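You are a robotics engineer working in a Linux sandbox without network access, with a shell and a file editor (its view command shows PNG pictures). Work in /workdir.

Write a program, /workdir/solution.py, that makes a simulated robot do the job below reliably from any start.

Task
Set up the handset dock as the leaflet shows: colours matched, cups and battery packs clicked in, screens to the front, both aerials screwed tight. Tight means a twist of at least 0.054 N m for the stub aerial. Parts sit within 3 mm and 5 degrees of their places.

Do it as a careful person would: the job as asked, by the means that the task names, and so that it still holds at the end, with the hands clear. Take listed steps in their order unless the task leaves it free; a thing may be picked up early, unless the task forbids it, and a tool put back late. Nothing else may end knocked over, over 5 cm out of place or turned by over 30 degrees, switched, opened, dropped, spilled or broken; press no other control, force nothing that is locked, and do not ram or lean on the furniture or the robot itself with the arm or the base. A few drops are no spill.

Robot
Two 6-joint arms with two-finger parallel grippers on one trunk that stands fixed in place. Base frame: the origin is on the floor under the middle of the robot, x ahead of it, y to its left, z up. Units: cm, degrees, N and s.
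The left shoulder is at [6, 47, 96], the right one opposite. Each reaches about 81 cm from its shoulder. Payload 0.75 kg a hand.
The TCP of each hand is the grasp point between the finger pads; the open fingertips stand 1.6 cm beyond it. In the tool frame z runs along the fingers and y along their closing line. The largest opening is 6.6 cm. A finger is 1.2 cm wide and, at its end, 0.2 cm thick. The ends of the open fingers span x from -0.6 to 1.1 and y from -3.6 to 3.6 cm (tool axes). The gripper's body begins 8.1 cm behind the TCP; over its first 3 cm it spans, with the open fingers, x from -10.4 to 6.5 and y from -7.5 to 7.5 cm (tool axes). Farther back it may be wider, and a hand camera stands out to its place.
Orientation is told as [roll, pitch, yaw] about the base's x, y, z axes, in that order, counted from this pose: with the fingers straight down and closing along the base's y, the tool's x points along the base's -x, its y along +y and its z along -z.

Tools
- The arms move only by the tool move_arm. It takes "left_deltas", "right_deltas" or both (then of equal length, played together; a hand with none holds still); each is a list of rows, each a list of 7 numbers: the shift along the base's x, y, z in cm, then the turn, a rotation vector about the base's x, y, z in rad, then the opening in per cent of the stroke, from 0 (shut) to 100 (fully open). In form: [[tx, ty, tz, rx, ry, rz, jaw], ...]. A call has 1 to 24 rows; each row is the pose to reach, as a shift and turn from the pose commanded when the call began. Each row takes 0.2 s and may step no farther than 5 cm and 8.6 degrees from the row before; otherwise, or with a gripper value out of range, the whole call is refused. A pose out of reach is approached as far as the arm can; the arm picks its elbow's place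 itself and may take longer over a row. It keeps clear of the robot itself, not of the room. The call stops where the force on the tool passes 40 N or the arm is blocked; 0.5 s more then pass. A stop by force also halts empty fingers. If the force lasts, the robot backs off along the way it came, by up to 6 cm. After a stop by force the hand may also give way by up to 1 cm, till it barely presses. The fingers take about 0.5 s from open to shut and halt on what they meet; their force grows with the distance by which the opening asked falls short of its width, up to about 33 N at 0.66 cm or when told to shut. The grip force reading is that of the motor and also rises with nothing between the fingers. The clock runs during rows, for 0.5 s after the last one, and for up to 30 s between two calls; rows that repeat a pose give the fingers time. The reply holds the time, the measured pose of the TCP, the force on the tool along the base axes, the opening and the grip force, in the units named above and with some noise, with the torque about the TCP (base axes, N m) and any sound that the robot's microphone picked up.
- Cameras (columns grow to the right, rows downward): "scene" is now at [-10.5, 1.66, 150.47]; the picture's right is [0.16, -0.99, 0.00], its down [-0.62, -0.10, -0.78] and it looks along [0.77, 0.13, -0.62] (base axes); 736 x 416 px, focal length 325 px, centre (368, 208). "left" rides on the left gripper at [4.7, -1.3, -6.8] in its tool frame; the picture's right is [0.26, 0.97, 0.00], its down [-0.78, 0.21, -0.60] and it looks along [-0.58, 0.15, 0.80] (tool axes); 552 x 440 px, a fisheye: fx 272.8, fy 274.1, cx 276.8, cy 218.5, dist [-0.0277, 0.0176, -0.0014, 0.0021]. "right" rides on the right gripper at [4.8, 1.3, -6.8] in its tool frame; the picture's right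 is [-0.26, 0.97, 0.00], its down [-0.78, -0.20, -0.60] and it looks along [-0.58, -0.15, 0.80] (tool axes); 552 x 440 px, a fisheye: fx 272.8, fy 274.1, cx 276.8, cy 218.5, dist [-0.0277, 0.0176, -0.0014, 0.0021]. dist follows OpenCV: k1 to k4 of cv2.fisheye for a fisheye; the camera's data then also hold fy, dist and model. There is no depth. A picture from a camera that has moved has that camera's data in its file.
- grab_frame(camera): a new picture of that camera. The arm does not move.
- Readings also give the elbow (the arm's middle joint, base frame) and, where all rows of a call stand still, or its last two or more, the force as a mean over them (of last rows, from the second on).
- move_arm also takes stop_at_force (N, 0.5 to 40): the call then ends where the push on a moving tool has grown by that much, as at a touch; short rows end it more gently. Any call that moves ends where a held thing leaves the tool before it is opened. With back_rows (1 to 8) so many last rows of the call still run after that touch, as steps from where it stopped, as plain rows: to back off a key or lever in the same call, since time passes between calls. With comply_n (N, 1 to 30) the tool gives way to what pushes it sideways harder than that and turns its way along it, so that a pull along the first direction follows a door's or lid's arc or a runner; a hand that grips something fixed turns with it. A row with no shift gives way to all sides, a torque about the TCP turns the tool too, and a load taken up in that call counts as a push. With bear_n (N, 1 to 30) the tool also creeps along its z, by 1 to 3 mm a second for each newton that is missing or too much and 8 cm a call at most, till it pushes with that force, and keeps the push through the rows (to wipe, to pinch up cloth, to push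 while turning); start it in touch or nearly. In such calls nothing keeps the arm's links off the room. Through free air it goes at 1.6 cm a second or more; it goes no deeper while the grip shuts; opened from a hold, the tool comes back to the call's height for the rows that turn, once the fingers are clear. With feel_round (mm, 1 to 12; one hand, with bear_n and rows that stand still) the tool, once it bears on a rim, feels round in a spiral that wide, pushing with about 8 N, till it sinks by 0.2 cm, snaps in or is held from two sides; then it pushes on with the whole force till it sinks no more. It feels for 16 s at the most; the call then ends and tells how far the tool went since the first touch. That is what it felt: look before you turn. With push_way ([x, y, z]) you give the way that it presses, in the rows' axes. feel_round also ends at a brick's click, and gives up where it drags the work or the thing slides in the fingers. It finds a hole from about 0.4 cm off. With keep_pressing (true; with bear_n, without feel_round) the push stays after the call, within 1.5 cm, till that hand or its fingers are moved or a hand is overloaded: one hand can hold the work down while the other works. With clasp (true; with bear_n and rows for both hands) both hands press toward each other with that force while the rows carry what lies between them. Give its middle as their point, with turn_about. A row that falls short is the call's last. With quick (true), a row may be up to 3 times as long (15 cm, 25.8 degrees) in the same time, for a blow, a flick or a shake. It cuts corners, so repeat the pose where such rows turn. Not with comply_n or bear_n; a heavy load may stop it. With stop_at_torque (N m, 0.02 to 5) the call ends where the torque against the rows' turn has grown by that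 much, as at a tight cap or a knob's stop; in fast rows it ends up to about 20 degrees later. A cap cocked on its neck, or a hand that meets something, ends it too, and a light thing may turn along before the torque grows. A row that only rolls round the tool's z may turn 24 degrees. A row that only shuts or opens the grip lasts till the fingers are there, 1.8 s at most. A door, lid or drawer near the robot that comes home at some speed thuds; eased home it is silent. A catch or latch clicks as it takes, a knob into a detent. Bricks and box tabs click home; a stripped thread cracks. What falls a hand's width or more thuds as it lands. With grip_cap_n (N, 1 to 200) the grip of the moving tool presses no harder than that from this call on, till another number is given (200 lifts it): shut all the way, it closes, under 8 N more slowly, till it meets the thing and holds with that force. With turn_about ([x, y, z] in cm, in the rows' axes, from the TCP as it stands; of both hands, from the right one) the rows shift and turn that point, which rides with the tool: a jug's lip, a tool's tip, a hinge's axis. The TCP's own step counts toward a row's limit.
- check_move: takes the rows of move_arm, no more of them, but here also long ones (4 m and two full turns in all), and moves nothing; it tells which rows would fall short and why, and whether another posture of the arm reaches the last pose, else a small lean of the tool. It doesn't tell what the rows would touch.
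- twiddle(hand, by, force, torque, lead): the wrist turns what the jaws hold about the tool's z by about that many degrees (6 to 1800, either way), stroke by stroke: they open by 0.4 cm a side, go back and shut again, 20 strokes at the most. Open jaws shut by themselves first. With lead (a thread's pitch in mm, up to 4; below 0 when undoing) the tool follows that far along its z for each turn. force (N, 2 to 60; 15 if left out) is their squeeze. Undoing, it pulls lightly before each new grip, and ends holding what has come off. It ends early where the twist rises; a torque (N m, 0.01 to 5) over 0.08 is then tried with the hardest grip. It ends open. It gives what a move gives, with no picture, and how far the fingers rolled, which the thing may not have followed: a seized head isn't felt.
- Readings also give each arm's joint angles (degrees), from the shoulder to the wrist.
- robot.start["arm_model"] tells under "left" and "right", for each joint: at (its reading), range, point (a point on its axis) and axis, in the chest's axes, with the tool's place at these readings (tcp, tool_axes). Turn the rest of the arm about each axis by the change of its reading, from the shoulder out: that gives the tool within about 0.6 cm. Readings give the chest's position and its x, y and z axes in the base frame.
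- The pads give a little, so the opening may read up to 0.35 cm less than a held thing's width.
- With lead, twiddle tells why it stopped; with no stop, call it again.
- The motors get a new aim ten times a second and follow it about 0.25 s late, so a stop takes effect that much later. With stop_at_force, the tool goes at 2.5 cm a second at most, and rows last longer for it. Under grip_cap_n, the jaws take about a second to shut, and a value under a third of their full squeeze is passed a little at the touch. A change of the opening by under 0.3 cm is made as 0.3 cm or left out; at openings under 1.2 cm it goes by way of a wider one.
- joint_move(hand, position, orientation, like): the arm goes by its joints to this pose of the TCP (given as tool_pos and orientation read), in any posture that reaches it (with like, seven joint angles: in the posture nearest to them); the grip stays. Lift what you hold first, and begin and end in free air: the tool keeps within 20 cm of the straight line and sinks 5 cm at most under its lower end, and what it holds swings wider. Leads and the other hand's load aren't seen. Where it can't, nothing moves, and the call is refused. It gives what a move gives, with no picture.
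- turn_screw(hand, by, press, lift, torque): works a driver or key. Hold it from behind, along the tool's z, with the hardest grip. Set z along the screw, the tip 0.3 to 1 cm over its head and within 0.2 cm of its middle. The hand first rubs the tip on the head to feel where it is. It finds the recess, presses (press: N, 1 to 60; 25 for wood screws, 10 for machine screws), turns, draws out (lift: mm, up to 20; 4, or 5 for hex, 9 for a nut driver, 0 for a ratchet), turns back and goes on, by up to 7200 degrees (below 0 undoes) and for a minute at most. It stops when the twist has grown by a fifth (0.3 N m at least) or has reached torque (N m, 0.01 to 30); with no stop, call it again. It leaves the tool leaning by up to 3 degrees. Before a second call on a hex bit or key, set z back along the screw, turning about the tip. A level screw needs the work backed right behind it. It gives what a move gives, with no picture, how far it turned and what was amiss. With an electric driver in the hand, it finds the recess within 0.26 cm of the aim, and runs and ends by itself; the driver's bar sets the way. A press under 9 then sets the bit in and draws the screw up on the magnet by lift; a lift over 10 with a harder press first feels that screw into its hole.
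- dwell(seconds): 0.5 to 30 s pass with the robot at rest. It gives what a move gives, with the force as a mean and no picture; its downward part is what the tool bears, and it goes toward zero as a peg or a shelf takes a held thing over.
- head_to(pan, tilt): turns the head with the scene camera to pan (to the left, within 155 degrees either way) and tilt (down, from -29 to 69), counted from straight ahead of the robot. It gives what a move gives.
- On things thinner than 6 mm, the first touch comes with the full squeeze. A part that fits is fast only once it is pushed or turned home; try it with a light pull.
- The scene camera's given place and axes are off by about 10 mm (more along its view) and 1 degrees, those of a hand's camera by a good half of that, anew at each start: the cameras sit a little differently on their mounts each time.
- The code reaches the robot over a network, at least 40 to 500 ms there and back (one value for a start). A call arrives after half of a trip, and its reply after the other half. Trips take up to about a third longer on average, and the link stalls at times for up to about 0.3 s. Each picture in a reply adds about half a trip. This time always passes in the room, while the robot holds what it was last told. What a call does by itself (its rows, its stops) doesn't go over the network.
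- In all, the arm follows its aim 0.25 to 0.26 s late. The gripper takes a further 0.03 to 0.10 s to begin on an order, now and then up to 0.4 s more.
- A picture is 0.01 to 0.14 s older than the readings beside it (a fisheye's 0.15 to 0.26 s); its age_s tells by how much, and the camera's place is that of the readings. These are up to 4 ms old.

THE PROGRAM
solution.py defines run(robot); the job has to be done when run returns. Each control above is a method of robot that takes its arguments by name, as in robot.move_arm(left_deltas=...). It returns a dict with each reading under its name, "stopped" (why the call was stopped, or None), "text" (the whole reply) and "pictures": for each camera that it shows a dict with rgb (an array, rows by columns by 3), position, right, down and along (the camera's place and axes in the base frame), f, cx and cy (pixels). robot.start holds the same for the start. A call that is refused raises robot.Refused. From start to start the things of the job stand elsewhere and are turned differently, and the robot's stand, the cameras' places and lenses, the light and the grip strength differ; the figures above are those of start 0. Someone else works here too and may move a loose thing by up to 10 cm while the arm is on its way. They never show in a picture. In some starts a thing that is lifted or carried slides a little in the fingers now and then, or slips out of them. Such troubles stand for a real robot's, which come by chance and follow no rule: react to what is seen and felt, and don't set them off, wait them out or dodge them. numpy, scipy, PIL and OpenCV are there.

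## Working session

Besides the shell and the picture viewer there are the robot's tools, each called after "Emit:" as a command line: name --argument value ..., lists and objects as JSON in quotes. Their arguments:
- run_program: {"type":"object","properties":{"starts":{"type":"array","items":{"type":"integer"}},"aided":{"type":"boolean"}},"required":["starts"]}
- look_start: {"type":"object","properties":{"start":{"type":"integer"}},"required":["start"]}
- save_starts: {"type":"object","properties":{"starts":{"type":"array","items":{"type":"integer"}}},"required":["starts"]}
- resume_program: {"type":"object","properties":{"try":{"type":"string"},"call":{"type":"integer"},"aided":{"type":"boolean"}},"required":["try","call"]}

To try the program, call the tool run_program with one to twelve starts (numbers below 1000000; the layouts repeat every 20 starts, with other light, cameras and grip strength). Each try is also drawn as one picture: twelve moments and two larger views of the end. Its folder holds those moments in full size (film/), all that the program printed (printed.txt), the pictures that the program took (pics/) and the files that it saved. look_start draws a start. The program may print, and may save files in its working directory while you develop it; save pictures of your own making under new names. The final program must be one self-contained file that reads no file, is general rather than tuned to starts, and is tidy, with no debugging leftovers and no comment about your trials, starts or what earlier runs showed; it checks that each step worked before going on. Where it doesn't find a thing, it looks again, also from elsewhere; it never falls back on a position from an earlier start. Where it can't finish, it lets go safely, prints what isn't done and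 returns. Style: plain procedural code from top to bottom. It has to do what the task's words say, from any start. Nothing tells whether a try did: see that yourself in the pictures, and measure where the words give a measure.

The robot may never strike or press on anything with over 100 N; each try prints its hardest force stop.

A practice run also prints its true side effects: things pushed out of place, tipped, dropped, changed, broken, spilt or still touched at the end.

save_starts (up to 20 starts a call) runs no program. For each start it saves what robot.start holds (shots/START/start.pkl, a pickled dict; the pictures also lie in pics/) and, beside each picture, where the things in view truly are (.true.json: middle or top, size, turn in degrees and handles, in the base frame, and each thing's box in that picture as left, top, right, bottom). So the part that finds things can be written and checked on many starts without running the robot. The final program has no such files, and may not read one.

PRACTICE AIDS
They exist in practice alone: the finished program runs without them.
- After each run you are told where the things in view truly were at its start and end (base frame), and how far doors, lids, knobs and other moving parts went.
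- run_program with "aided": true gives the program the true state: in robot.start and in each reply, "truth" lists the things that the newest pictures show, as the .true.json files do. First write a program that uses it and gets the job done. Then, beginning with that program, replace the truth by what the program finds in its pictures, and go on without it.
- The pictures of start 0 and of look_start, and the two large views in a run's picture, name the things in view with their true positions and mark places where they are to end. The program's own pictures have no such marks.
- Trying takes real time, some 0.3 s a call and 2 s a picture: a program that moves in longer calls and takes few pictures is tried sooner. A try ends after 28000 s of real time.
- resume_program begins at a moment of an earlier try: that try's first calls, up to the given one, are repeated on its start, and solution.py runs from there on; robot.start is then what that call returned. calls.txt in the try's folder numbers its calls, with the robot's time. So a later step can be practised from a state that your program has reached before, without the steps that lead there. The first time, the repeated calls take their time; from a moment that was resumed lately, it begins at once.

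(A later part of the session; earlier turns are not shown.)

```bash
cd /workdir; cp -r src keep/src_ctx10; cat src/a_base.py src/b_shapes.py
```

```text
"""Sets up the handset dock as its leaflet shows.

The dock is found with the scene camera and then serves to calibrate both arms and their
cameras. All poses are told in the frame in which the dock stood at first: the origin on the
board under its middle, x to its back, y to bay A, z up. Lengths are in cm, angles in rad.
"""
import cv2
import numpy as np
from scipy.linalg import block_diag
from scipy.optimize import least_squares
from scipy.spatial import ConvexHull
from scipy.spatial.transform import Rotation

HANDS = ("left", "right")
X, Y, Z = np.eye(3)
RANDOM = np.random.default_rng(1)
LINK = {}      # the robot and its last readings
ARM = {}       # for each hand: calibration, commanded joints and opening
THINGS = {}    # every thing by its name: its shape and where it is
cv2.setNumThreads(1)


# ---------------------------------------------------------------- frames

def frame(axes=np.eye(3), place=(0, 0, 0)):
    axes, place = np.asarray(axes, float), np.asarray(place, float)
    pose = np.zeros(np.broadcast_shapes(axes.shape[:-2], place.shape[:-1]) + (4, 4))
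    pose[..., :3, :3], pose[..., :3, 3], pose[..., 3, 3] = axes, place, 1
    return pose


def shift(*place):
    return frame(place=place)


def rot(vector):
    vector = np.asarray(vector, float)
    return Rotation.from_rotvec(vector.reshape(-1, 3)).as_matrix().reshape(vector.shape + (3,))


def turn(axis, degrees):
    return frame(rot(np.multiply.outer(np.radians(degrees), axis)))


def inv(pose):
    back = np.swapaxes(pose[..., :3, :3], -1, -2)
    return frame(back, -(back @ pose[..., :3, 3:])[..., 0])


def apply(pose, points):
    points = np.asarray(points, float)
    if points.ndim == 1:
        return pose[..., :3, :3] @ points + pose[..., :3, 3]
    return points @ np.swapaxes(pose[..., :3, :3], -1, -2) + pose[..., None, :3, 3]


def moved(pose, step, pivot):
    """The pose shifted by step[:3] and turned by the vector step[3:] about the pivot."""
    step = np.asarray(step, float)
    axes = rot(step[..., 3:])
    return frame(axes, step[..., :3] + pivot - (axes @ np.asarray(pivot, float)[..., None])[..., 0]) @ pose


def lifted(pose, height):
    return frame(place=np.multiply.outer(height, Z)) @ pose


def between(first, second, point=(0, 0, 0)):
    """The shift of a point that rides on the pose, and the turn, from the first pose to the second."""
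    swing = Rotation.from_matrix(second[:3, :3] @ first[:3, :3].T).as_rotvec()
    return np.r_[apply(second, point) - apply(first, point), swing]


def norm(vector):
    return np.linalg.norm(vector, axis=-1)


def unit(vector):
    return vector / (norm(vector)[..., None] + 1e-12)


def grid(*axes):
    return np.stack(np.meshgrid(*axes, indexing="ij"), -1).reshape(-1, len(axes))


# ---------------------------------------------------------------- the arms

SHOULDER = {"left": shift(6, 47, 96), "right": shift(6, -47, 96)}
JOINT_SIGNS = {"left": np.array([-1, 1, 1, -1, 1, -1]), "right": np.ones(6)}
UPPER_ARM, FOREARM, HAND_LENGTH = np.array([5.955, 0, 30]), 30.0, 19.98
STRAIGHT_DOWN = np.diag([-1.0, 1, -1])
MOUNT = {"left": frame(rot([-0.5435, -0.4187, 1.2644]), [4.667, -1.242, -6.841]),
         "right": frame(rot([-0.4479, -0.5825, 1.7594]), [4.674, 1.295, -6.809])}
STIFFNESS = np.array([55, 220, 220, 48, 60, 24])               # N m / rad
PLAY = np.radians([0.26, 0.7, 0.33, 0.1, 0.08, 0.18])          # how far each joint trails its aim
SAG = np.radians([0, 0.022, 0.017, 0.029, 0.02, 0])            # how far it sags for each cm of lever
CLOSE_ENOUGH = np.radians([0.05, 0.08, 0.08, 0.15, 0.12, 0.2])
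PARKED = np.radians([0, -22, 103, 0, 80, 0])
WIDEST = 6.6
PAD = np.array([0.2, 0, 1.0])                                  # where the pads bear, in tool axes
FINGER = np.array([[1.68, 0.43, 0.03, 0.5], [-1, 1.33, 0.28, 1.45], [-3, 2.0, 0.47, 2.3],
                   [-5, 2.68, 0.66, 3.9], [-8.1, 2.68, 0.3, 3.9]])   # z, half width, inner and outer face


def links(joints):
    """Elbow, wrist and tool pose as seen from the shoulder."""
    def about(axis, k):
        return rot(joints[..., k, None] * axis)
    axes = about(Z, 0) @ about(Y, 1)
    elbow = axes @ UPPER_ARM
    axes = axes @ about(Y, 2)
    wrist = elbow + FOREARM * axes[..., 2]
    axes = axes @ about(Z, 3) @ about(Y, 4) @ about(Z, 5)
    return elbow, wrist, frame(axes, wrist + HAND_LENGTH * axes[..., 2])


def solve_joints(pose, is_reached=False):
    """Joint angles for a tool pose as seen from the shoulder; nan where it is out of reach."""
    wrist = pose[..., :3, 3] - HAND_LENGTH * pose[..., :3, 2]
    upper, kink = norm(UPPER_ARM), np.arctan2(UPPER_ARM[0], UPPER_ARM[2])
    cosine = (norm(wrist) ** 2 - upper ** 2 - FOREARM ** 2) / (2 * upper * FOREARM)
    bend = np.arccos(np.clip(cosine, -1, 1))
    waist = np.arctan2(wrist[..., 1], wrist[..., 0])
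    lift = (np.arctan2(norm(wrist[..., :2]), wrist[..., 2]) - kink
            - np.arctan2(FOREARM * np.sin(bend), upper + FOREARM * np.cos(bend)))
    forearm = rot(waist[..., None] * Z) @ rot((lift + bend + kink)[..., None] * Y)
    rest = np.swapaxes(forearm, -1, -2) @ pose[..., :3, :3]
    joints = np.stack([waist, lift, bend + kink, np.arctan2(rest[..., 1, 2], rest[..., 0, 2]),
                       np.arccos(np.clip(rest[..., 2, 2], -1, 1)), np.arctan2(rest[..., 2, 1], -rest[..., 2, 0])], -1)
    return np.where((np.abs(cosine)[..., None] <= 1) | is_reached, joints, np.nan)


def sensed(hand):
    """The joint angles that the motors report."""
    reading = LINK["reading"]
    axes = Rotation.from_euler("xyz", reading[hand + "_orientation"], degrees=True).as_matrix() @ STRAIGHT_DOWN
    return solve_joints(inv(SHOULDER[hand]) @ frame(axes, reading[hand + "_tool_pos"]), True)


def tool(hand, joints=None):
    """Where the tool truly is when the motors report these joint angles."""
    joints = sensed(hand) if joints is None else joints
    return ARM[hand]["base"] @ links(joints + ARM[hand]["offset"])[2]


def joints_for(hand, pose):
    return solve_joints(inv(ARM[hand]["base"]) @ pose) - ARM[hand]["offset"]


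def strain(joints, straightest=35):
    """A cost that grows towards the joints' limits and the stretched arm, and is infinite beyond."""
    angle = np.degrees(joints)
    lowest, highest = np.array([-100, -90, straightest, -165, 20, -165]), np.array([100, 66, 150, 165, 112, 165])
    room = np.minimum(angle - lowest, highest - angle)
    cost = (np.maximum(1 - room / [10, 6, 25, 25, 15, 20], 0) ** 2).sum(-1)
    return np.where((room >= 0).all(-1), cost, np.inf)


def opening(hand):
    return LINK["reading"][hand + "_finger_gap"]


# ---------------------------------------------------------------- the kit

PAINT = dict(blue=(42, 70, 118), green=(42, 92, 58), yellow=(140, 115, 40), black=(34, 35, 36), orange=(180, 110, 62),
             grey=(60, 64, 69), hole=(16, 16, 17), brass=(125, 105, 48), wood=(128, 115, 87), table=(122, 117, 88),
             panel=(40, 38, 32), screen=(85, 95, 80), window=(70, 32, 32))
TINTS = ("other", "blue", "green", "yellow", "black", "orange")
BAYS = {"blue": 11.0, "green": 1.0, "yellow": -9.0}
STUDS = {"left": (4.43, 14.8), "right": (4.43, -14.8)}
DOCK_TOP, POCKET_DEPTH, CUP_FLOOR, BAY_FLOOR, NUT_HEIGHT, STUD_HEIGHT = 2.92, 0.68, 0.8, 0.36, 0.28, 1.05
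HOLE_DEPTH, CUP_HEIGHT, BAY_MIDDLE, PACK_PROUD, THREAD_LENGTH = 2.22, 4.2, 7.21, 0.45, 0.45
CLICKED_THICKNESS = 3.47     # the most that the grip reads across a handset whose pack is in
BOARD_LOW, BOARD_HIGH, BOARD_THICKNESS = np.array([-18.5, -43]), np.array([11.5, 43]), 0.6


def box(xs, ys, zs, bevel=0):
    """The corners of a box with these bounds and with its edges bevelled."""
    points = grid(xs, ys, zs)
    inward = np.sign(points.mean(0) - points)
    return np.vstack([points + bevel * inward * (1 - axis) for axis in np.eye(3)])


def rod(x, y, *profile, sides=24):
    """The corners of an upright rod that has these heights and radii."""
    angles = 2 * np.pi * np.arange(sides) / sides
    return np.array([[x + radius * np.cos(angle), y + radius * np.sin(angle), z] for z, radius in profile for angle in angles])


def label(xs, ys, zs, facing):
    """The corners of a patch of paint, which is taken as a very flat pyramid."""
    return np.vstack([grid(xs, ys, zs), grid(xs, ys, zs).mean(0) + 0.02 * facing])


def dock_solids():
    top, floor = DOCK_TOP, DOCK_TOP - POCKET_DEPTH
    solids = [(box((side * 6, side * 1.95), (-16.5, 16.5), (0, top)), "grey") for side in (-1, 1)]
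    cuts = [-16.5] + sorted(y + side * 3.14 for y in BAYS.values() for side in (-1, 1)) + [16.5]
    solids += [(box((-1.95, 1.95), cuts[k:k + 2], (0, floor if k % 2 else top)), "grey") for k in range(7)]
    for colour, y in BAYS.items():
        solids += [(label((-5.02, -2.38), (y - 4.1, y + 3.13), [top], Z), colour),
                   (rod(-3.6, y - 5, (top, 0.42), (top + 0.01, 0), sides=12), "hole")]
        solids += [(label((-0.31, 0.31), (y + k - 0.16, y + k + 0.16), [floor], Z), "brass") for k in (-0.8, 0, 0.8)]
    for x, y in STUDS.values():
        solids += [(rod(x, y, (top, 0.55), (top + NUT_HEIGHT, 0.55), sides=6), "brass"),
                   (rod(x, y, (top, 0.22), (top + STUD_HEIGHT, 0.22), sides=12), "brass")]
    return solids


def cup_solids(colour):
    solids = [box((-1.9, 1.9), (-3.1, 3.1), (0, CUP_FLOOR), 0.08), box((-1.9, -1.52), (-2.68, 2.68), (CUP_FLOOR, 2.57)),
              np.vstack([box((1.9, inner), (-2.68, 2.68), (CUP_FLOOR, top)) for inner, top in ((1.38, 3.95), (1.6, 4.2))])]
    solids += [np.vstack([box((-1.9, 1.9), (side * 3.1, side * inner), (CUP_FLOOR, top)) for inner, top in ((2.68, 3.95), (2.88, 4.2))])
               for side in (-1, 1)]
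    return [(points, colour) for points in solids]


def handset_solids(colour):
    solids = [box((-1.3, 1.3), (-2.58, 2.58), ends, 0.15) for ends in ((0, 4.09), (10.33, 13))]
    solids += [box((-1.3, 1.3), (side * 2.58, side * 1.89), (0.3, 12.7), 0.1) for side in (-1, 1)]
    solids += [box((-1.3, BAY_FLOOR), (-2.58, 2.58), (0.3, 12.7), 0.14)]
    return [(points, colour) for points in solids] + [
        (label([BAY_FLOOR], (-1.59, 1.59), (4.39, 10), X), "black"), (label([1.3], (-0.91, 0.91), (10.72, 11.35), X), "orange"),
        (label([-1.3], (-2.33, 2.33), (0.7, 12.33), -X), "panel"), (label([-1.32], (-2.02, 2.02), (7.35, 12), -X), "screen"),
        (label((-0.68, 0.68), (-1.68, 1.68), [13], Z), "window")]


def pack_solids():
    return [(box((0, 1.2), (-1.8, 1.8), (-3.02, 3.02), 0.08), "black"), (box((1, 1.8), (-2.09, 2.09), (-3.29, 3.29), 0.09), "black"),
            (label([1.8], (-0.93, 0.93), (2.29, 3.21), X), "orange")]


def stylus_solids(colour):
    return [(rod(0, 0, (0, 0.2), (0.5, 0.36), (8.4, 0.36)), colour), (rod(0, 0, (8.4, 0.52), (9.8, 0.52), (10, 0.33)), colour)]


def aerial_solids():
    return [(rod(0, 0, (0, 0.79), (1.45, 0.79)), "black"), (rod(0, 0, (1.45, 0.68), (8.85, 0.48), (9.2, 0.27)), "black")]


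def outline(hull):
    """Rows for points along the edges of a convex solid: place, direction, and the normals of the two faces that meet there."""
    rows = [np.zeros((0, 12))]
    for facet, k in grid(np.arange(len(hull.simplices)), np.arange(3)):
        normals = hull.equations[[facet, hull.neighbors[facet, k]], :3]
        if facet < hull.neighbors[facet, k] and norm(normals[0] - normals[1]) > 0.2:
            start, end = hull.points[np.delete(hull.simplices[facet], k)]
            axis = np.abs(end - start).argmax()
            spacing = max(0.2, np.ptp(hull.points, axis=0).max() / 100)
            low, high = sorted([start[axis] / spacing + 0.37, end[axis] / spacing + 0.37])
            shares = ((np.arange(np.ceil(low), high) - 0.37) * spacing - start[axis]) / (end - start)[axis]
            rest = np.r_[(end - start) / norm(end - start), normals.ravel()]
            rows.append(np.c_[start + np.outer(shares, end - start), np.tile(rest, (len(shares), 1))])
    return np.vstack(rows)


def add_thing(name, kind, solids):
    """Enters a thing that is made of convex solids, each given by its corners and its paint."""
    hulls, paints = [ConvexHull(points) for points, _ in solids], [paint for _, paint in solids]
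    planes = [np.unique(hull.equations.round(6), axis=0) for hull in hulls]
    edges = np.vstack([outline(hull) for hull in hulls])
    low, high = np.array([hull.min_bound for hull in hulls]), np.array([hull.max_bound for hull in hulls])
    THINGS[name] = dict(
        name=name, kind=kind, is_rod=kind in ("stylus", "aerial"), low=low, high=high,
        middle=(low.min(0) + high.max(0)) / 2, half=(high.max(0) - low.min(0)) / 2,
        planes=np.vstack(planes), owner=np.repeat(np.arange(len(planes)), [len(some) for some in planes]),
        outline=edges[np.unique(np.c_[edges[:, :3], edges[:, 6:9] + edges[:, 9:]].round(3), axis=0, return_index=True)[1]],
        paint=np.log(np.array([PAINT[paint] for paint in paints]) + 10.0),
        tint=np.array([TINTS.index(paint) if paint in TINTS else 0 for paint in paints]), on=None, at=None, last_seen=None, failed=[])


def add_kit():
    add_thing("table", "ground", [(box((-22, 50), (-65, 65), (-3, -BOARD_THICKNESS)), "table")])
    add_thing("board", "ground", [(box(*zip(BOARD_LOW, BOARD_HIGH), (-BOARD_THICKNESS, 0)), "wood")])
    add_thing("rack", "fixture", [(box((-12, -9), (-38.5, -22.5), (0, 2.15)), "wood")])
    add_thing("dock", "fixture", dock_solids())
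    for thing in THINGS.values():
        thing["at"] = np.eye(4)
    for colour in BAYS:
        add_thing(colour + " handset", "handset", handset_solids(colour))
        add_thing(colour + " cup", "cup", cup_solids(colour))
        add_thing(colour + " stylus", "stylus", stylus_solids(colour))
    for number in "123":
        add_thing("pack " + number, "pack", pack_solids())
    for number in "12":
        add_thing("aerial " + number, "aerial", aerial_solids())


def of_kind(*kinds):
    return [thing for thing in THINGS.values() if thing["kind"] in kinds]


def parts():
    return of_kind("handset", "cup", "stylus", "pack", "aerial")


def anchor(name):
    """The pose of what a thing rides on: a hand, another thing, or (None) the room."""
    if name in HANDS:
        return tool(name)
    return np.eye(4) if name is None else where(THINGS[name])


def where(thing):
    return anchor(thing["on"]) @ thing["at"]


def set_pose(thing, pose):
    thing["at"] = inv(anchor(thing["on"])) @ pose


def attach(thing, name, pose=None):
    pose = where(thing) if pose is None else pose
    thing["on"] = name
    set_pose(thing, pose)


def rides_on(thing, name):
    return thing["on"] == name or (thing["on"] in THINGS and rides_on(THINGS[thing["on"]], name))


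def is_placed(thing):
    return thing["at"] is not None and (thing["on"] not in THINGS or is_placed(THINGS[thing["on"]]))


def placed():
    return [thing for thing in THINGS.values() if is_placed(thing)]


def centre(thing):
    return apply(where(thing), thing["middle"])


def corners(thing):
    return thing["middle"] + thing["half"] * grid(*[(-1, 1)] * 3)


def riders(thing):
    return [other for other in THINGS.values() if other["on"] == thing["name"]]


def is_clicked(pack):
    return pack["on"] in THINGS and pack["at"][0, 3] < BAY_FLOOR + PACK_PROUD / 2


def overhang(thing, poses):
    """How far what rides on the thing reaches below the thing itself in these poses."""
    points = np.vstack([corners(thing)] + [apply(other["at"], corners(other)) for other in riders(thing)])
    heights = apply(poses, points)[..., 2]
    return heights[..., :8].min(-1) - heights.min(-1)


def ground_height(places):
    """The height of the table, the board or the dock under these places."""
    on_board = ((places[..., :2] > BOARD_LOW) & (places[..., :2] < BOARD_HIGH)).all(-1)
    on_dock = (np.abs(apply(inv(where(THINGS["dock"])), places)[..., :2]) < THINGS["dock"]["half"][:2]).all(-1)
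    return np.where(on_dock, DOCK_TOP, np.where(on_board, 0, -BOARD_THICKNESS))


# For each kind, the ways it can rest: which of its axes then points up, and what it costs to set it down so.
RESTS = dict(handset=[(X, 0.0), (Z, 0.5), (-X, 0.2), (Y, None), (-Y, None)],
             cup=[(Z, 0.0), (Y, 0.3), (-Y, 0.3), (X, 0.3), (-X, 0.3), (-Z, None)],
             pack=[(X, 0.0), (-X, None), (Z, 1.0), (-Z, 1.0)],
             aerial=[(Z, 0.5), (X, None)],
             stylus=[(Z, None), (X, 1.0)])


def resting(thing, up, places):
    """Poses of the thing with this axis up and its middle over the places (x, y, yaw in degrees)."""
    tip = np.cross(up, Z) * np.pi / 2 if abs(up @ Z) < 0.5 else X * np.pi * (up @ Z < 0)
    spots = places * [1, 1, 0]
    spots[:, 2] = ground_height(spots) + abs(up @ thing["half"])
    if thing["kind"] == "stylus" and up @ Z > 0.5:
        spots[:, 2] += 0.4
    poses = frame(place=spots) @ turn(Z, places[:, 2]) @ frame(rot(tip)) @ shift(*-thing["middle"])
    return lifted(poses, overhang(thing, poses))
```

```bash
cd /workdir; cat src/c_vision.py
```

```text
# ---------------------------------------------------------------- pictures

def project(picture, points):
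    """Pixels of points that are given in the camera's axes."""
    x, y, z = points[..., 0], points[..., 1], points[..., 2]
    if "dist" in picture:
        k1, k2, k3, k4 = picture["dist"]
        off_axis = np.hypot(x, y) + 1e-9
        angle = np.minimum(np.arctan2(off_axis, z), 1.7)
        square = angle * angle
        scale = angle * (1 + square * (k1 + square * (k2 + square * (k3 + square * k4)))) / off_axis
    else:
        scale = 1 / np.maximum(z, 1e-3)
    return np.stack([picture["f"] * scale * x + picture["cx"], picture.get("fy", picture["f"]) * scale * y + picture["cy"]], -1)


def pixels(picture, points):
    return project(picture, apply(inv(picture["pose"]), points))


def lookup(image, places):
    """The image at these pixels; beyond the frame, at its border."""
    height, width = image.shape[:2]
    return image[np.clip(places[..., 1] + 0.5, 0, height - 1).astype(int), np.clip(places[..., 0] + 0.5, 0, width - 1).astype(int)]


def paint_hull(image, places, value, grow=0):
    hull = cv2.convexHull(np.clip(places, -2000, 2000).round().astype(np.int32))
    cv2.fillConvexPoly(image, hull, value)
    if grow:
        cv2.polylines(image, [hull], True, value, 2 * grow + 1)


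def given_pose(picture):
    left, _, right = np.linalg.svd(np.stack([picture["right"], picture["down"], picture["along"]], 1))
    return frame(left @ right, picture["position"])


def grab(camera):
    picture = dict(LINK["robot"].grab_frame(camera=camera)["pictures"][camera])
    picture["log"] = cv2.GaussianBlur(np.log(np.asarray(picture["rgb"], np.float32) + 10), (0, 0), 0.6)
    picture["hidden"] = np.ones(picture["log"].shape[:2], np.uint8)
    picture["hidden"][4:-4, 4:-4] = 0
    picture["pose"] = given_pose(picture)
    dev_picture(camera, picture)  # DEV
    return picture


def look(hand):
    """A picture from the hand's camera, with its true pose and with what the robot hides marked."""
    picture, arm = grab(hand), ARM[hand]
    picture.update(hand=hand, joints=solve_joints(inv(SHOULDER[hand]) @ picture["pose"] @ inv(arm["given_mount"]), True))
    picture["pose"] = tool(hand, picture["joints"]) @ arm["mount"]
    hidden = picture["hidden"]
    rows, columns = np.indices(hidden.shape)
    hidden[np.hypot(columns - picture["cx"], rows - picture["cy"]) > 276] = 1
    heights = np.linspace(FINGER[0, 0], FINGER[-1, 0], 16)
    half, inner, outer = (np.interp(-heights, -FINGER[:, 0], FINGER[:, k]) for k in (1, 2, 3))
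    for side in (-1, 1):
        rings = np.stack([np.c_[PAD[0] + edge * half, side * (opening(hand) / 2 + face), heights]
                          for edge in (-1, 0, 1) for face in (inner, outer)], 1)
        rings = project(picture, apply(inv(arm["mount"]), rings))
        for k in range(len(rings) - 1):
            paint_hull(hidden, rings[k:k + 2].reshape(-1, 2), 1, 4)
    other = other_hand(hand)
    centres, radii = arm_spheres(other, sensed(other)[None], opening(other))
    for point, radius in zip(apply(inv(picture["pose"]), centres[0]), radii):
        if point[2] > radius:
            place = project(picture, point).round().astype(int)
            cv2.circle(hidden, tuple(place.tolist()), int(1.2 * picture["f"] * (radius + 0.7) / norm(point)), 1, -1)
    return picture


def tints(picture):
    """For each pixel, its number in TINTS; the board's wood tells the light and the colour cast."""
    if "tints" not in picture:
        places = pixels(picture, grid(np.arange(-17, 11, 1.0), np.arange(-42, 43, 1.0), [0.0]))
        seen = lookup(picture["log"], places[lookup(picture["hidden"], places) == 0]) - np.log(np.array(PAINT["wood"]) + 10)
        seen = seen[np.ptp(seen, axis=1) < 0.35]
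        if len(seen) > 30:
            LINK["light"] = np.median(seen[seen.mean(1) >= np.percentile(seen.mean(1), 60)], 0)
        red, green, blue = np.moveaxis(picture["log"] - LINK.get("light", 0), -1, 0)
        picture["tints"] = np.select(
            [(blue - red > 0.4) & (blue - green > 0.18), (green - red > 0.25) & (green - blue > 0.12),
             (red - green > 0.29) & (green - blue > 0.18), green - blue > 0.5,
             (red + green + blue < 3 * np.log(72)) & (green - blue < 0.22)],
            [TINTS.index(name) for name in ("blue", "green", "orange", "yellow", "black")], 0).astype(np.uint8)
    return picture["tints"]


# ---------------------------------------------------------------- what the things should look like

def cast_at(thing, eye, rays):
    """Which rays (in the thing's axes) meet it, how far away, and on which of its planes."""
    inverse = 1 / np.where(np.abs(rays) < 1e-9, 1e-9, rays)
    first, second = ((thing["middle"] + side * thing["half"] - eye) * inverse for side in (-1, 1))
    index = np.flatnonzero(np.maximum(np.minimum(first, second).max(1), 0) <= np.maximum(first, second).min(1))
    planes, owner = thing["planes"], thing["owner"]
    slope = planes[:, :3] @ rays[index].T + 1e-12
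    depth = -(planes @ np.r_[eye, 1])[:, None] / slope
    entering, starts = np.where(slope < 0, depth, -np.inf), np.flatnonzero(np.diff(owner, prepend=-1))
    near, far = np.maximum.reduceat(entering, starts), np.minimum.reduceat(np.where(slope < 0, np.inf, depth), starts)
    near[(near > far) | (near < 0)] = np.inf
    hit = np.isfinite(near.min(0))
    return index[hit], near.min(0)[hit], np.where(owner[:, None] == near.argmin(0), entering, -np.inf).argmax(0)[hit]


def cast(scene, eye, rays):
    """What each ray meets first in a scene, which is a list of things with their poses."""
    count = len(rays)
    seen = dict(depth=np.full(count, 1e3), paint=np.full((count, 3), 4.9), tint=np.zeros(count, int),
                normal=np.zeros((count, 3)), name=np.full(count, "", object))
    for thing, pose in scene:
        index, depth, plane = cast_at(thing, (eye - pose[:3, 3]) @ pose[:3, :3], rays @ pose[:3, :3])
        nearer = depth < seen["depth"][index]
        index, solid = index[nearer], thing["owner"][plane[nearer]]
        seen["depth"][index], seen["normal"][index] = depth[nearer], thing["planes"][plane[nearer], :3] @ pose[:3, :3].T
        seen["paint"][index], seen["tint"][index], seen["name"][index] = thing["paint"][solid], thing["tint"][solid], thing["name"]
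    return seen


def present_scene():
    return [(thing, where(thing)) for thing in placed()]


def visible_edges(picture, camera, scene, thing):
    """The points of the thing's outline that should show as edges, with the change of colour across each."""
    pose, eye, into_camera = where(thing), camera[:3, 3], inv(camera)
    points, along, first, second = np.split(thing["outline"], 4, axis=1)
    facing = [((apply(inv(pose), eye) - points) * normal).sum(1) > 0 for normal in (first, second)]
    is_crease = facing[0] & facing[1] & ((first * second).sum(1) < 0.6)
    points, along = apply(pose, points), along @ pose[:3, :3].T
    across = np.cross(along, unit(points - eye))
    keep = (is_crease | (facing[0] != facing[1])) & (norm(across) > 0.12)
    keep &= lookup(picture["hidden"], project(picture, apply(into_camera, points))) == 0
    points, along, across, length = points[keep], along[keep], unit(across[keep]), norm(across[keep])
    distance = norm(points - eye)
    step = np.maximum(0.05, 0.0025 * distance)
    one, two = (cast(scene, eye, unit(points - eye + side * step[:, None] * across)) for side in (1, -1))
    keep = (distance - np.minimum(one["depth"], two["depth"])) * (length if thing["is_rod"] else 1) < 0.12 + 5 * step
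    keep &= (one["name"] == thing["name"]) | (two["name"] == thing["name"])
    colour = one["paint"] - two["paint"]
    shade = np.log((1.63 + np.maximum(one["normal"][:, 2], -0.4)) / (1.63 + np.maximum(two["normal"][:, 2], -0.4)))
    keep &= ((np.abs(colour).max(1) > 0.05) | (norm(one["normal"] - two["normal"]) > 0.9)
             | ((np.abs(one["depth"] - two["depth"]) > 0.5) & (np.abs(shade) > 0.1)))
    points, along, across = points[keep], along[keep], across[keep]
    places, is_foot = project(picture, apply(into_camera, points)), (thing["name"] == "dock") & (points[:, 2] < 0.1)
    normal = unit(project(picture, apply(into_camera, points + 0.01 * along)) - places)[:, ::-1] * [-1, 1]
    rate = ((project(picture, apply(into_camera, points + 0.01 * across)) - places) * normal).sum(1)[:, None] / 0.01
    return dict(points=points, places=places, normal=normal * np.sign(rate), rate=across * np.abs(rate),
                colour=colour[keep], shade=shade[keep], length=np.minimum(2.5 * length[keep], 1),
                is_dim=(np.maximum(one["paint"], two["paint"])[keep].max(1) < np.log(85)) | is_foot)


def edge_response(picture, edges, reach):
    """How well the picture shows each expected edge at offsets across it, and how much each edge counts."""
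    offsets = np.arange(-reach - 2, reach + 2.1, 0.5)
    line = edges["places"][:, None] + offsets[:, None] * edges["normal"][:, None]
    profile = 0
    for aside in (-1.5, 0, 1.5):
        places = (line + aside * edges["normal"][:, None, ::-1] * [-1, 1]).astype(np.float32)
        profile = profile + cv2.remap(picture["log"], places, None, cv2.INTER_LINEAR, borderMode=cv2.BORDER_REPLICATE) / 3
    change, broad_change = profile[:, 6:-2] - profile[:, 2:-6], profile[:, 8:] - profile[:, :-8]
    hue = edges["colour"] - edges["colour"].mean(1, keepdims=True)
    light, vivid = edges["colour"].mean(1) + edges["shade"], norm(hue) > 0.3
    trust = np.where(np.abs(light) > 0.25, light, 0) * np.where(vivid, 0.3, 1)
    response = (broad_change * hue[:, None]).sum(2) + trust[:, None] * change.mean(2)
    response /= np.maximum(np.where(edges["is_dim"], 0.3, 0.7) * (norm(hue) ** 2 + trust * light), 1e-3)[:, None]
    plain = (norm(hue) < 0.15) & (trust == 0)
    response[plain] = np.abs(change[plain].mean(2)) / 0.25
    weight = np.where(vivid, 1, np.clip(np.abs(light), 0.3, 1) * np.where(plain, 0.5, 1))
    return offsets[4:-4], np.maximum(response, 0), weight * edges["length"]


def likeliest_edge(offsets, response, expected, blur):
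    """The offset of the best edge near the expected one, and how sure it is."""
    left, middle, right = response[:, :-2], response[:, 1:-1], response[:, 2:]
    score = ((middle >= left) & (middle > right)) * np.minimum(middle, 1) ** 1.5
    score = score * np.exp(-0.5 * ((offsets[1:-1] - expected[:, None]) / blur) ** 2)
    best = np.arange(len(score)), score.argmax(1)
    fine = 0.5 * (left[best] - right[best]) / np.minimum(left[best] - 2 * middle[best] + right[best], -1e-6)
    return offsets[1:-1][best[1]] + 0.5 * np.clip(fine, -1, 1), score[best] ** 2 / (score.sum(1) + 0.05)


def leeway(place, angle, axes=np.eye(3)):
    """The weights that hold a pose to its expected place (cm) and turn (degrees) along these axes."""
    return block_diag(*(axes / (np.ones(3) * spread) ** 2 @ axes.T for spread in (place, np.radians(angle))))


FIXED = leeway(1e-3, 1e-2)
SLIDING = leeway([0.7, 0.7, 0.03], [0.2, 0.2, 8])
LOOSE = leeway(0.5, 6)
DOCK_LEEWAY = leeway([0.2, 0.2, 0.01], [0.05, 0.05, 1])
CAMERA_LEEWAY = leeway(0.13, 0.18)


def fit(pictures, thing, weights, blur, camera_weights=CAMERA_LEEWAY):
    """Moves the thing, within its leeway, till its edges and those of what is clicked to it lie on those of the pictures.

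    It gets "shown", how many of its edges between two colours were looked for, "support", the share of them
    that was found, and a "credit" for all edges found less those missed.
    Returns the cameras' poses, which give way a little too.
    """
    members = [thing] + [rider for rider in riders(thing) if rider["kind"] == "cup"]
    poses = np.array([where(thing)] + [picture["pose"] for picture in pictures])
    pivots = np.vstack([centre(thing), poses[1:, :3, 3]])
    prior = block_diag(weights, *[camera_weights] * len(pictures))
    steps, cameras = np.zeros((len(poses), 6)), poses[1:]
    thing.update(support=0, shown=0, credit=0)
    for width in np.r_[np.geomspace(blur, 1, 1 + int(np.ceil(np.log(blur) / 0.6))), 1]:
        scene, found = present_scene(), []
        for k, j in grid(np.arange(len(pictures)), np.arange(len(members))):
            edges = visible_edges(pictures[k], cameras[k], scene, members[j])
            if len(edges["points"]):
                slopes = np.zeros((len(edges["points"]), len(poses), 6))
                for index, sign in ((0, 1), (k + 1, -1)):
                    slopes[:, index] = sign * np.c_[edges["rate"], np.cross(edges["points"] - pivots[index], edges["rate"])]
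                offsets, response, weight = edge_response(pictures[k], edges, int(2 * width + 2))
                found.append((slopes.reshape(len(weight), -1), response, weight,
                              norm(edges["rate"]), norm(edges["colour"]) > 0.05, edges["length"]))
        if not found:
            break
        slopes, response, weight, scale, painted, length = (np.concatenate(column) for column in zip(*found))
        change = np.zeros(steps.size)
        for _ in range(3):
            target, sure = likeliest_edge(offsets, response, slopes @ change, width)
            weighted = slopes.T * weight * sure / (2 * width) ** 2
            change = np.linalg.solve(weighted @ slopes + prior, weighted @ target - prior @ steps.ravel())
        steps += change.reshape(-1, 6)
        met = (response * (np.abs(offsets - (slopes @ change)[:, None]) < np.maximum(0.8, 0.05 * scale)[:, None])).max(1) > 0.4
        count = weight ** 2 * painted
        thing.update(shown=count.sum(), support=count @ met / (count.sum() + 3),
                     credit=count @ (met - 0.45) + (0.9 * length * ~painted) @ (met - 0.3))
        fitted, *cameras = moved(poses, steps, pivots)
        set_pose(thing, fitted)
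    dev_fit(pictures, [(thing, weights)], poses, steps)  # DEV
    return cameras


def colour_match(pictures, thing):
    """The share of the thing's visible surface that has the colour it should have."""
    points = apply(where(thing), thing["middle"] + thing["half"] * RANDOM.uniform(-1, 1, (800, 3)))
    scene, right, looked_at = present_scene(), 0, 0
    for picture in pictures:
        eye, places = picture["pose"][:3, 3], pixels(picture, points)
        seen = cast(scene, eye, unit(points - eye))
        visible = (seen["name"] == thing["name"]) & (seen["tint"] > 0) & (lookup(picture["hidden"], places) == 0)
        right += (visible & (lookup(tints(picture), places) == seen["tint"])).sum()
        looked_at += visible.sum()
    return right / (looked_at + 10)


# ---------------------------------------------------------------- searching pictures

def climb(score, poses, spread, point, rounds=5, brood=250):
    """The best pose that random steps of shrinking size, turning about a point of the pose, lead to."""
    for k in range(rounds):
        best = poses[np.argsort(-score(poses))[:8]]
        parents = best[RANDOM.integers(len(best), size=brood)]
        steps = RANDOM.normal(size=(brood, 6)) * spread * 0.1 ** (k / rounds)
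        poses = np.concatenate([best, moved(parents, steps, apply(parents, point))])
    scores = score(poses)
    return poses[scores.argmax()], scores.max()


def dock_likeness(picture, views):
    """For poses of the dock in the camera's axes, how well its colours and the wood about it match the picture."""
    if "pattern" not in LINK:
        points = np.r_[grid(np.arange(-9, 9.1, 2.0), np.arange(-19.25, 20, 3.5), [DOCK_TOP]),
                       grid([-4.4, -3.0], np.add.outer(list(BAYS.values()), [-3.2, -1.8, 1.0, 2.3]).ravel(), [DOCK_TOP])]
        paint = cast([(THINGS[name], np.eye(4)) for name in ("board", "dock")], 1e2 * Z, unit(points - 1e2 * Z))["paint"]
        LINK["pattern"] = points, paint
    points, paint = LINK["pattern"]
    if "soft" not in picture:
        picture["soft"] = cv2.GaussianBlur(picture["log"], (0, 0), 1.5)
    places = project(picture, apply(views, points))
    shown = (lookup(picture["hidden"], places) == 0)[..., None]
    count = shown.sum(1, keepdims=True) + 1e-6
    seen, due = ((colours - (colours * shown).sum(1, keepdims=True) / count) * shown
                 for colours in (lookup(picture["soft"], places), paint))
    seen, due = (colours - 0.6 * colours.mean(2, keepdims=True) for colours in (seen, due))
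    match = (seen * due).sum((1, 2)) / np.sqrt((seen ** 2).sum((1, 2)) * (due ** 2).sum((1, 2)) + 1e-6)
    return match * np.minimum(count.ravel() / len(points) * 2, 1)


def evidence(picture, thing):
    """An image that is 1 where the thing's colour shows unexplained, -1 where it can't be, and 0 where unknown."""
    own = tints(picture) == thing["tint"][0]
    covered, explained = np.zeros((2,) + own.shape, np.uint8)
    for other, pose in present_scene():
        if other["kind"] != "ground" and other is not thing:
            for low, high, tint in zip(other["low"], other["high"], other["tint"]):
                places = pixels(picture, apply(pose, grid(*np.linspace(low, high, 3).T)))
                paint_hull(covered, places, 1)
                if tint == thing["tint"][0]:
                    paint_hull(explained, places, 1, 2)
    image = np.where(own, 1.0 - explained, np.where(np.isin(tints(picture), thing["tint"][thing["tint"] > 0]), 0, 0.7 * covered - 1))
    if thing["tint"][0] == TINTS.index("black"):
        image[own & (covered > 0)] *= 0.3
    return (image * (1 - picture["hidden"])).astype(np.float32)


def silhouette_score(thing, pictures, images, poses):
    """The evidence inside the thing's outline less that close around it, summed over the pictures."""
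    inner = thing["half"] * ([0.45, 0.45, 1] if thing["is_rod"] else 1)
    points, areas, is_outer = [], [], []
    for outer, k, side in grid([0, 1], np.arange(3), [-1, 1]):
        half = inner + outer * np.clip(0.7 * inner, 0.6, 1.2)
        counts = np.clip(np.ceil(half * 1.3), 2, 6).astype(int)
        face = grid(*[[side] if j == k else (2 * np.arange(n) + 1) / n - 1 for j, n in enumerate(counts)]) * half
        is_screen = thing["kind"] == "handset" and (outer, k, side) == (0, 0, -1)
        points.append(face + thing["middle"])
        areas.append(np.tile(side * np.eye(3)[k] * half.prod() / half[k] / len(face) * (not is_screen), (len(face), 1)))
        is_outer += [outer == 1] * len(face)
    points, areas, is_outer = np.vstack(points), np.vstack(areas), np.array(is_outer)
    total = np.zeros(len(poses))
    for picture, image in zip(pictures, images):
        views = inv(picture["pose"]) @ poses
        eyes = inv(views)[:, :3, 3] - thing["middle"]
        seen = lookup(image, project(picture, apply(views, points)))
        seen = np.where(is_outer, -0.6 * np.maximum(seen, 0), seen + 0.6 * np.maximum(seen, 0))
        total += (np.maximum(unit(eyes) @ areas.T, 0) * seen).sum(1) * np.minimum(35 / norm(eyes), 1) ** 2
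    return total / (norm(areas[~is_outer]).sum() / 4)


def rest_leeway(thing, pose):
    if ground_height(apply(pose, thing["middle"])) == DOCK_TOP:
        return LOOSE
    if thing["kind"] == "stylus" and pose[2, 2] > 0.7:
        return leeway([0.7, 0.7, 0.1], [12, 12, 1])
    if thing["is_rod"] and pose[2, 2] < 0.7:
        return leeway([0.7, 0.7, 0.2], [2, 2, 8])
    return SLIDING


def is_confirmed(thing, least=0.5):
    return thing["support"] > least and thing["shown"] > 15


def is_refuted(thing):
    return thing["support"] < 0.35 and thing["shown"] > 15 and thing["credit"] < 0


def track(picture, thing, weights, spread=2.0):
    """Fits a thing that should lie within its leeway, or so many times that.

    Returns whether it was found there, or None if too little of it is in view to tell.
    A thing that isn't in the hand also corrects the arm's model for the posture of this, the hand's newest picture.
    """
    arm, expected, is_held, is_dock = ARM[picture["hand"]], where(thing), rides_on(thing, picture["hand"]), thing["name"] == "dock"

    def fit_from(pose, handicap):
        set_pose(thing, pose)
        camera = fit([picture], thing, weights, 8, FIXED if is_held or "pinned" in picture else CAMERA_LEEWAY)[0]
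        return thing["credit"] - handicap * thing["shown"], {key: thing[key] for key in ("at", "support", "shown", "credit")}, camera
    results = [fit_from(expected, 0)]
    if thing["shown"] <= 15:
        set_pose(thing, expected)
        return None
    if thing["support"] < 0.75:
        set_pose(thing, expected)
        poses = moved(expected, spread * RANDOM.multivariate_normal(np.zeros(6), np.linalg.inv(weights), 1500), centre(thing))
        if is_dock:
            poses[0] = climb(lambda poses: dock_likeness(picture, inv(picture["pose"]) @ poses), poses, [1, 1, 0, 0, 0, 0.05], np.zeros(3))[0]
        else:
            poses = poses[np.argsort(-silhouette_score(thing, [picture], [evidence(picture, thing)], poses))]
        results += [fit_from(pose, 0.2 if is_held else 0.05) for pose in poses[:4]]
    _, best, camera = max(results, key=lambda result: result[0])
    thing.update(best)
    is_as_taken = is_held and best is results[0][1]
    is_plain = is_dock or thing["support"] > (0.55 if is_as_taken else 0.8)
    if not is_confirmed(thing, 0.35 if is_as_taken else 0.5) or not (is_plain or colour_match([picture], thing) > 0.5):
        set_pose(thing, expected)
        return False
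    if not is_held:
        arm["base"] = camera @ inv(links(picture["joints"] + arm["offset"])[2] @ arm["mount"])
        picture.update(pose=camera, pinned=True)
    return True


def rough_guesses(thing, pictures, images, low, high):
    """The likeliest resting poses of the thing within these bounds, by its outline alone, with their merits."""
    def score(poses):
        return silhouette_score(thing, pictures, images, poses)
    spacing, is_handset = 0.4 if thing["is_rod"] else 0.8, thing["kind"] == "handset"
    places = grid(np.arange(low[0], high[0], spacing), np.arange(low[1], high[1], spacing), [0.0])
    guesses = []
    for up in [up for up, _ in RESTS[thing["kind"]] if up.sum() > 0 or (is_handset and up[0] < 0)]:
        middles = places + np.outer(ground_height(places) + abs(up @ thing["half"]), Z)
        seen = np.array([lookup(image, pixels(picture, middles)) for picture, image in zip(pictures, images)])
        votes = seen.sum(0) + 1.3 * RANDOM.random(len(places))
        if is_handset:
            votes = np.maximum(votes, 0) + cv2.dilate(seen.sum(0).reshape(len(np.unique(places[:, 0])), -1), np.ones((9, 9))).ravel()
        likely = places[np.argsort(-votes)[:min(450, (votes > 1.31).sum() + 1)]]
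        yaws = [0] if thing["is_rod"] and up[2] else np.arange(0, 360 if is_handset and not up[0] else 180, 15)
        poses = resting(thing, up, (likely[:, None] + np.outer(yaws, Z)).reshape(-1, 3))
        scores, lean = score(poses), 0.15 * (thing["kind"] == "stylus" and up[2])
        for _ in range(3):
            if len(poses):
                near = norm(apply(poses, thing["middle"]) - apply(poses[scores.argmax()], thing["middle"])) < 4
                seeds = poses[near][np.argsort(-scores[near])[:8]]
                guesses.append(climb(score, seeds, [0.6, 0.6, 0, lean, lean, 0.12], thing["middle"], 5, 300 if lean else 80))
                poses, scores = poses[~near], scores[~near]
    return sorted(guesses, key=lambda guess: -guess[1])


def fitted_flips(thing, pose, pictures):
    """Fits the thing each way round that has this outline. Returns the poses that hold up, each after its credit."""
    results = []
    flips = [np.eye(4), turn(X, 180)] + ([] if thing["is_rod"] else [turn(Y, 180), turn(Z, 180)])
    poses = lifted(pose, -overhang(thing, pose)) @ shift(*thing["middle"]) @ flips @ shift(*-thing["middle"])
    for flipped in [*poses, *[lifted(low, overhang(thing, low)) for low in poses if overhang(thing, low) > 0.3]]:
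        if thing["is_rod"] and flipped[2, 2] < -0.7:
            continue
        set_pose(thing, flipped)
        fit(pictures, thing, rest_leeway(thing, flipped), 4)
        match = colour_match(pictures, thing)
        is_as_before = thing["last_seen"] is not None and norm(between(thing["last_seen"], flipped)[3:]) < 1
        dev_note("   guess", thing["name"], centre(thing), where(thing)[2, :3], thing["support"], thing["shown"], match, thing["credit"] * match ** 2)  # DEV
        if is_confirmed(thing) and match > 0.45 and thing["credit"] > 0:
            results.append((thing["credit"] * match ** 2 * (1.3 if is_as_before else 1), where(thing)))
    return results


def search(thing, pictures, low=BOARD_LOW, high=BOARD_HIGH):
    """Looks for the thing, resting in any way, within these bounds.

    Returns 0 if it wasn't found, and else up to 1, by how much better its pose fits than one that is turned over.
    """
    thing.update(on=None, at=None)
    images = [evidence(picture, thing) for picture in pictures]
    results, first_merit = [], 0
    for pose, merit in rough_guesses(thing, pictures, images, low, high)[:6]:
        middle = apply(pose, thing["middle"])
        if merit < max(0.2, 0.6 * first_merit) or (results and norm(middle - apply(results[0][1], thing["middle"])) > 4):
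            continue
        views = [picture for picture, image in zip(pictures, images) if silhouette_score(thing, [picture], [image], pose[None]) > 0.1]
        views = sorted(views, key=lambda picture: norm(picture["pose"][:3, 3] - middle))[:4]
        if len(views) > 1:
            results = sorted(results + fitted_flips(thing, pose, views), key=lambda result: -result[0])
            first_merit = max(first_merit, merit * bool(results))
    thing["at"] = results[0][1] if results else None
    if not results:
        return 0
    axes = slice(2, 3) if thing["is_rod"] else slice(3)
    rivals = [credit for credit, pose in results if norm((pose - thing["at"])[:3, axes].T).max() > 0.7]
    return max(1 - max(rivals, default=0) / results[0][0], 0.01)
```

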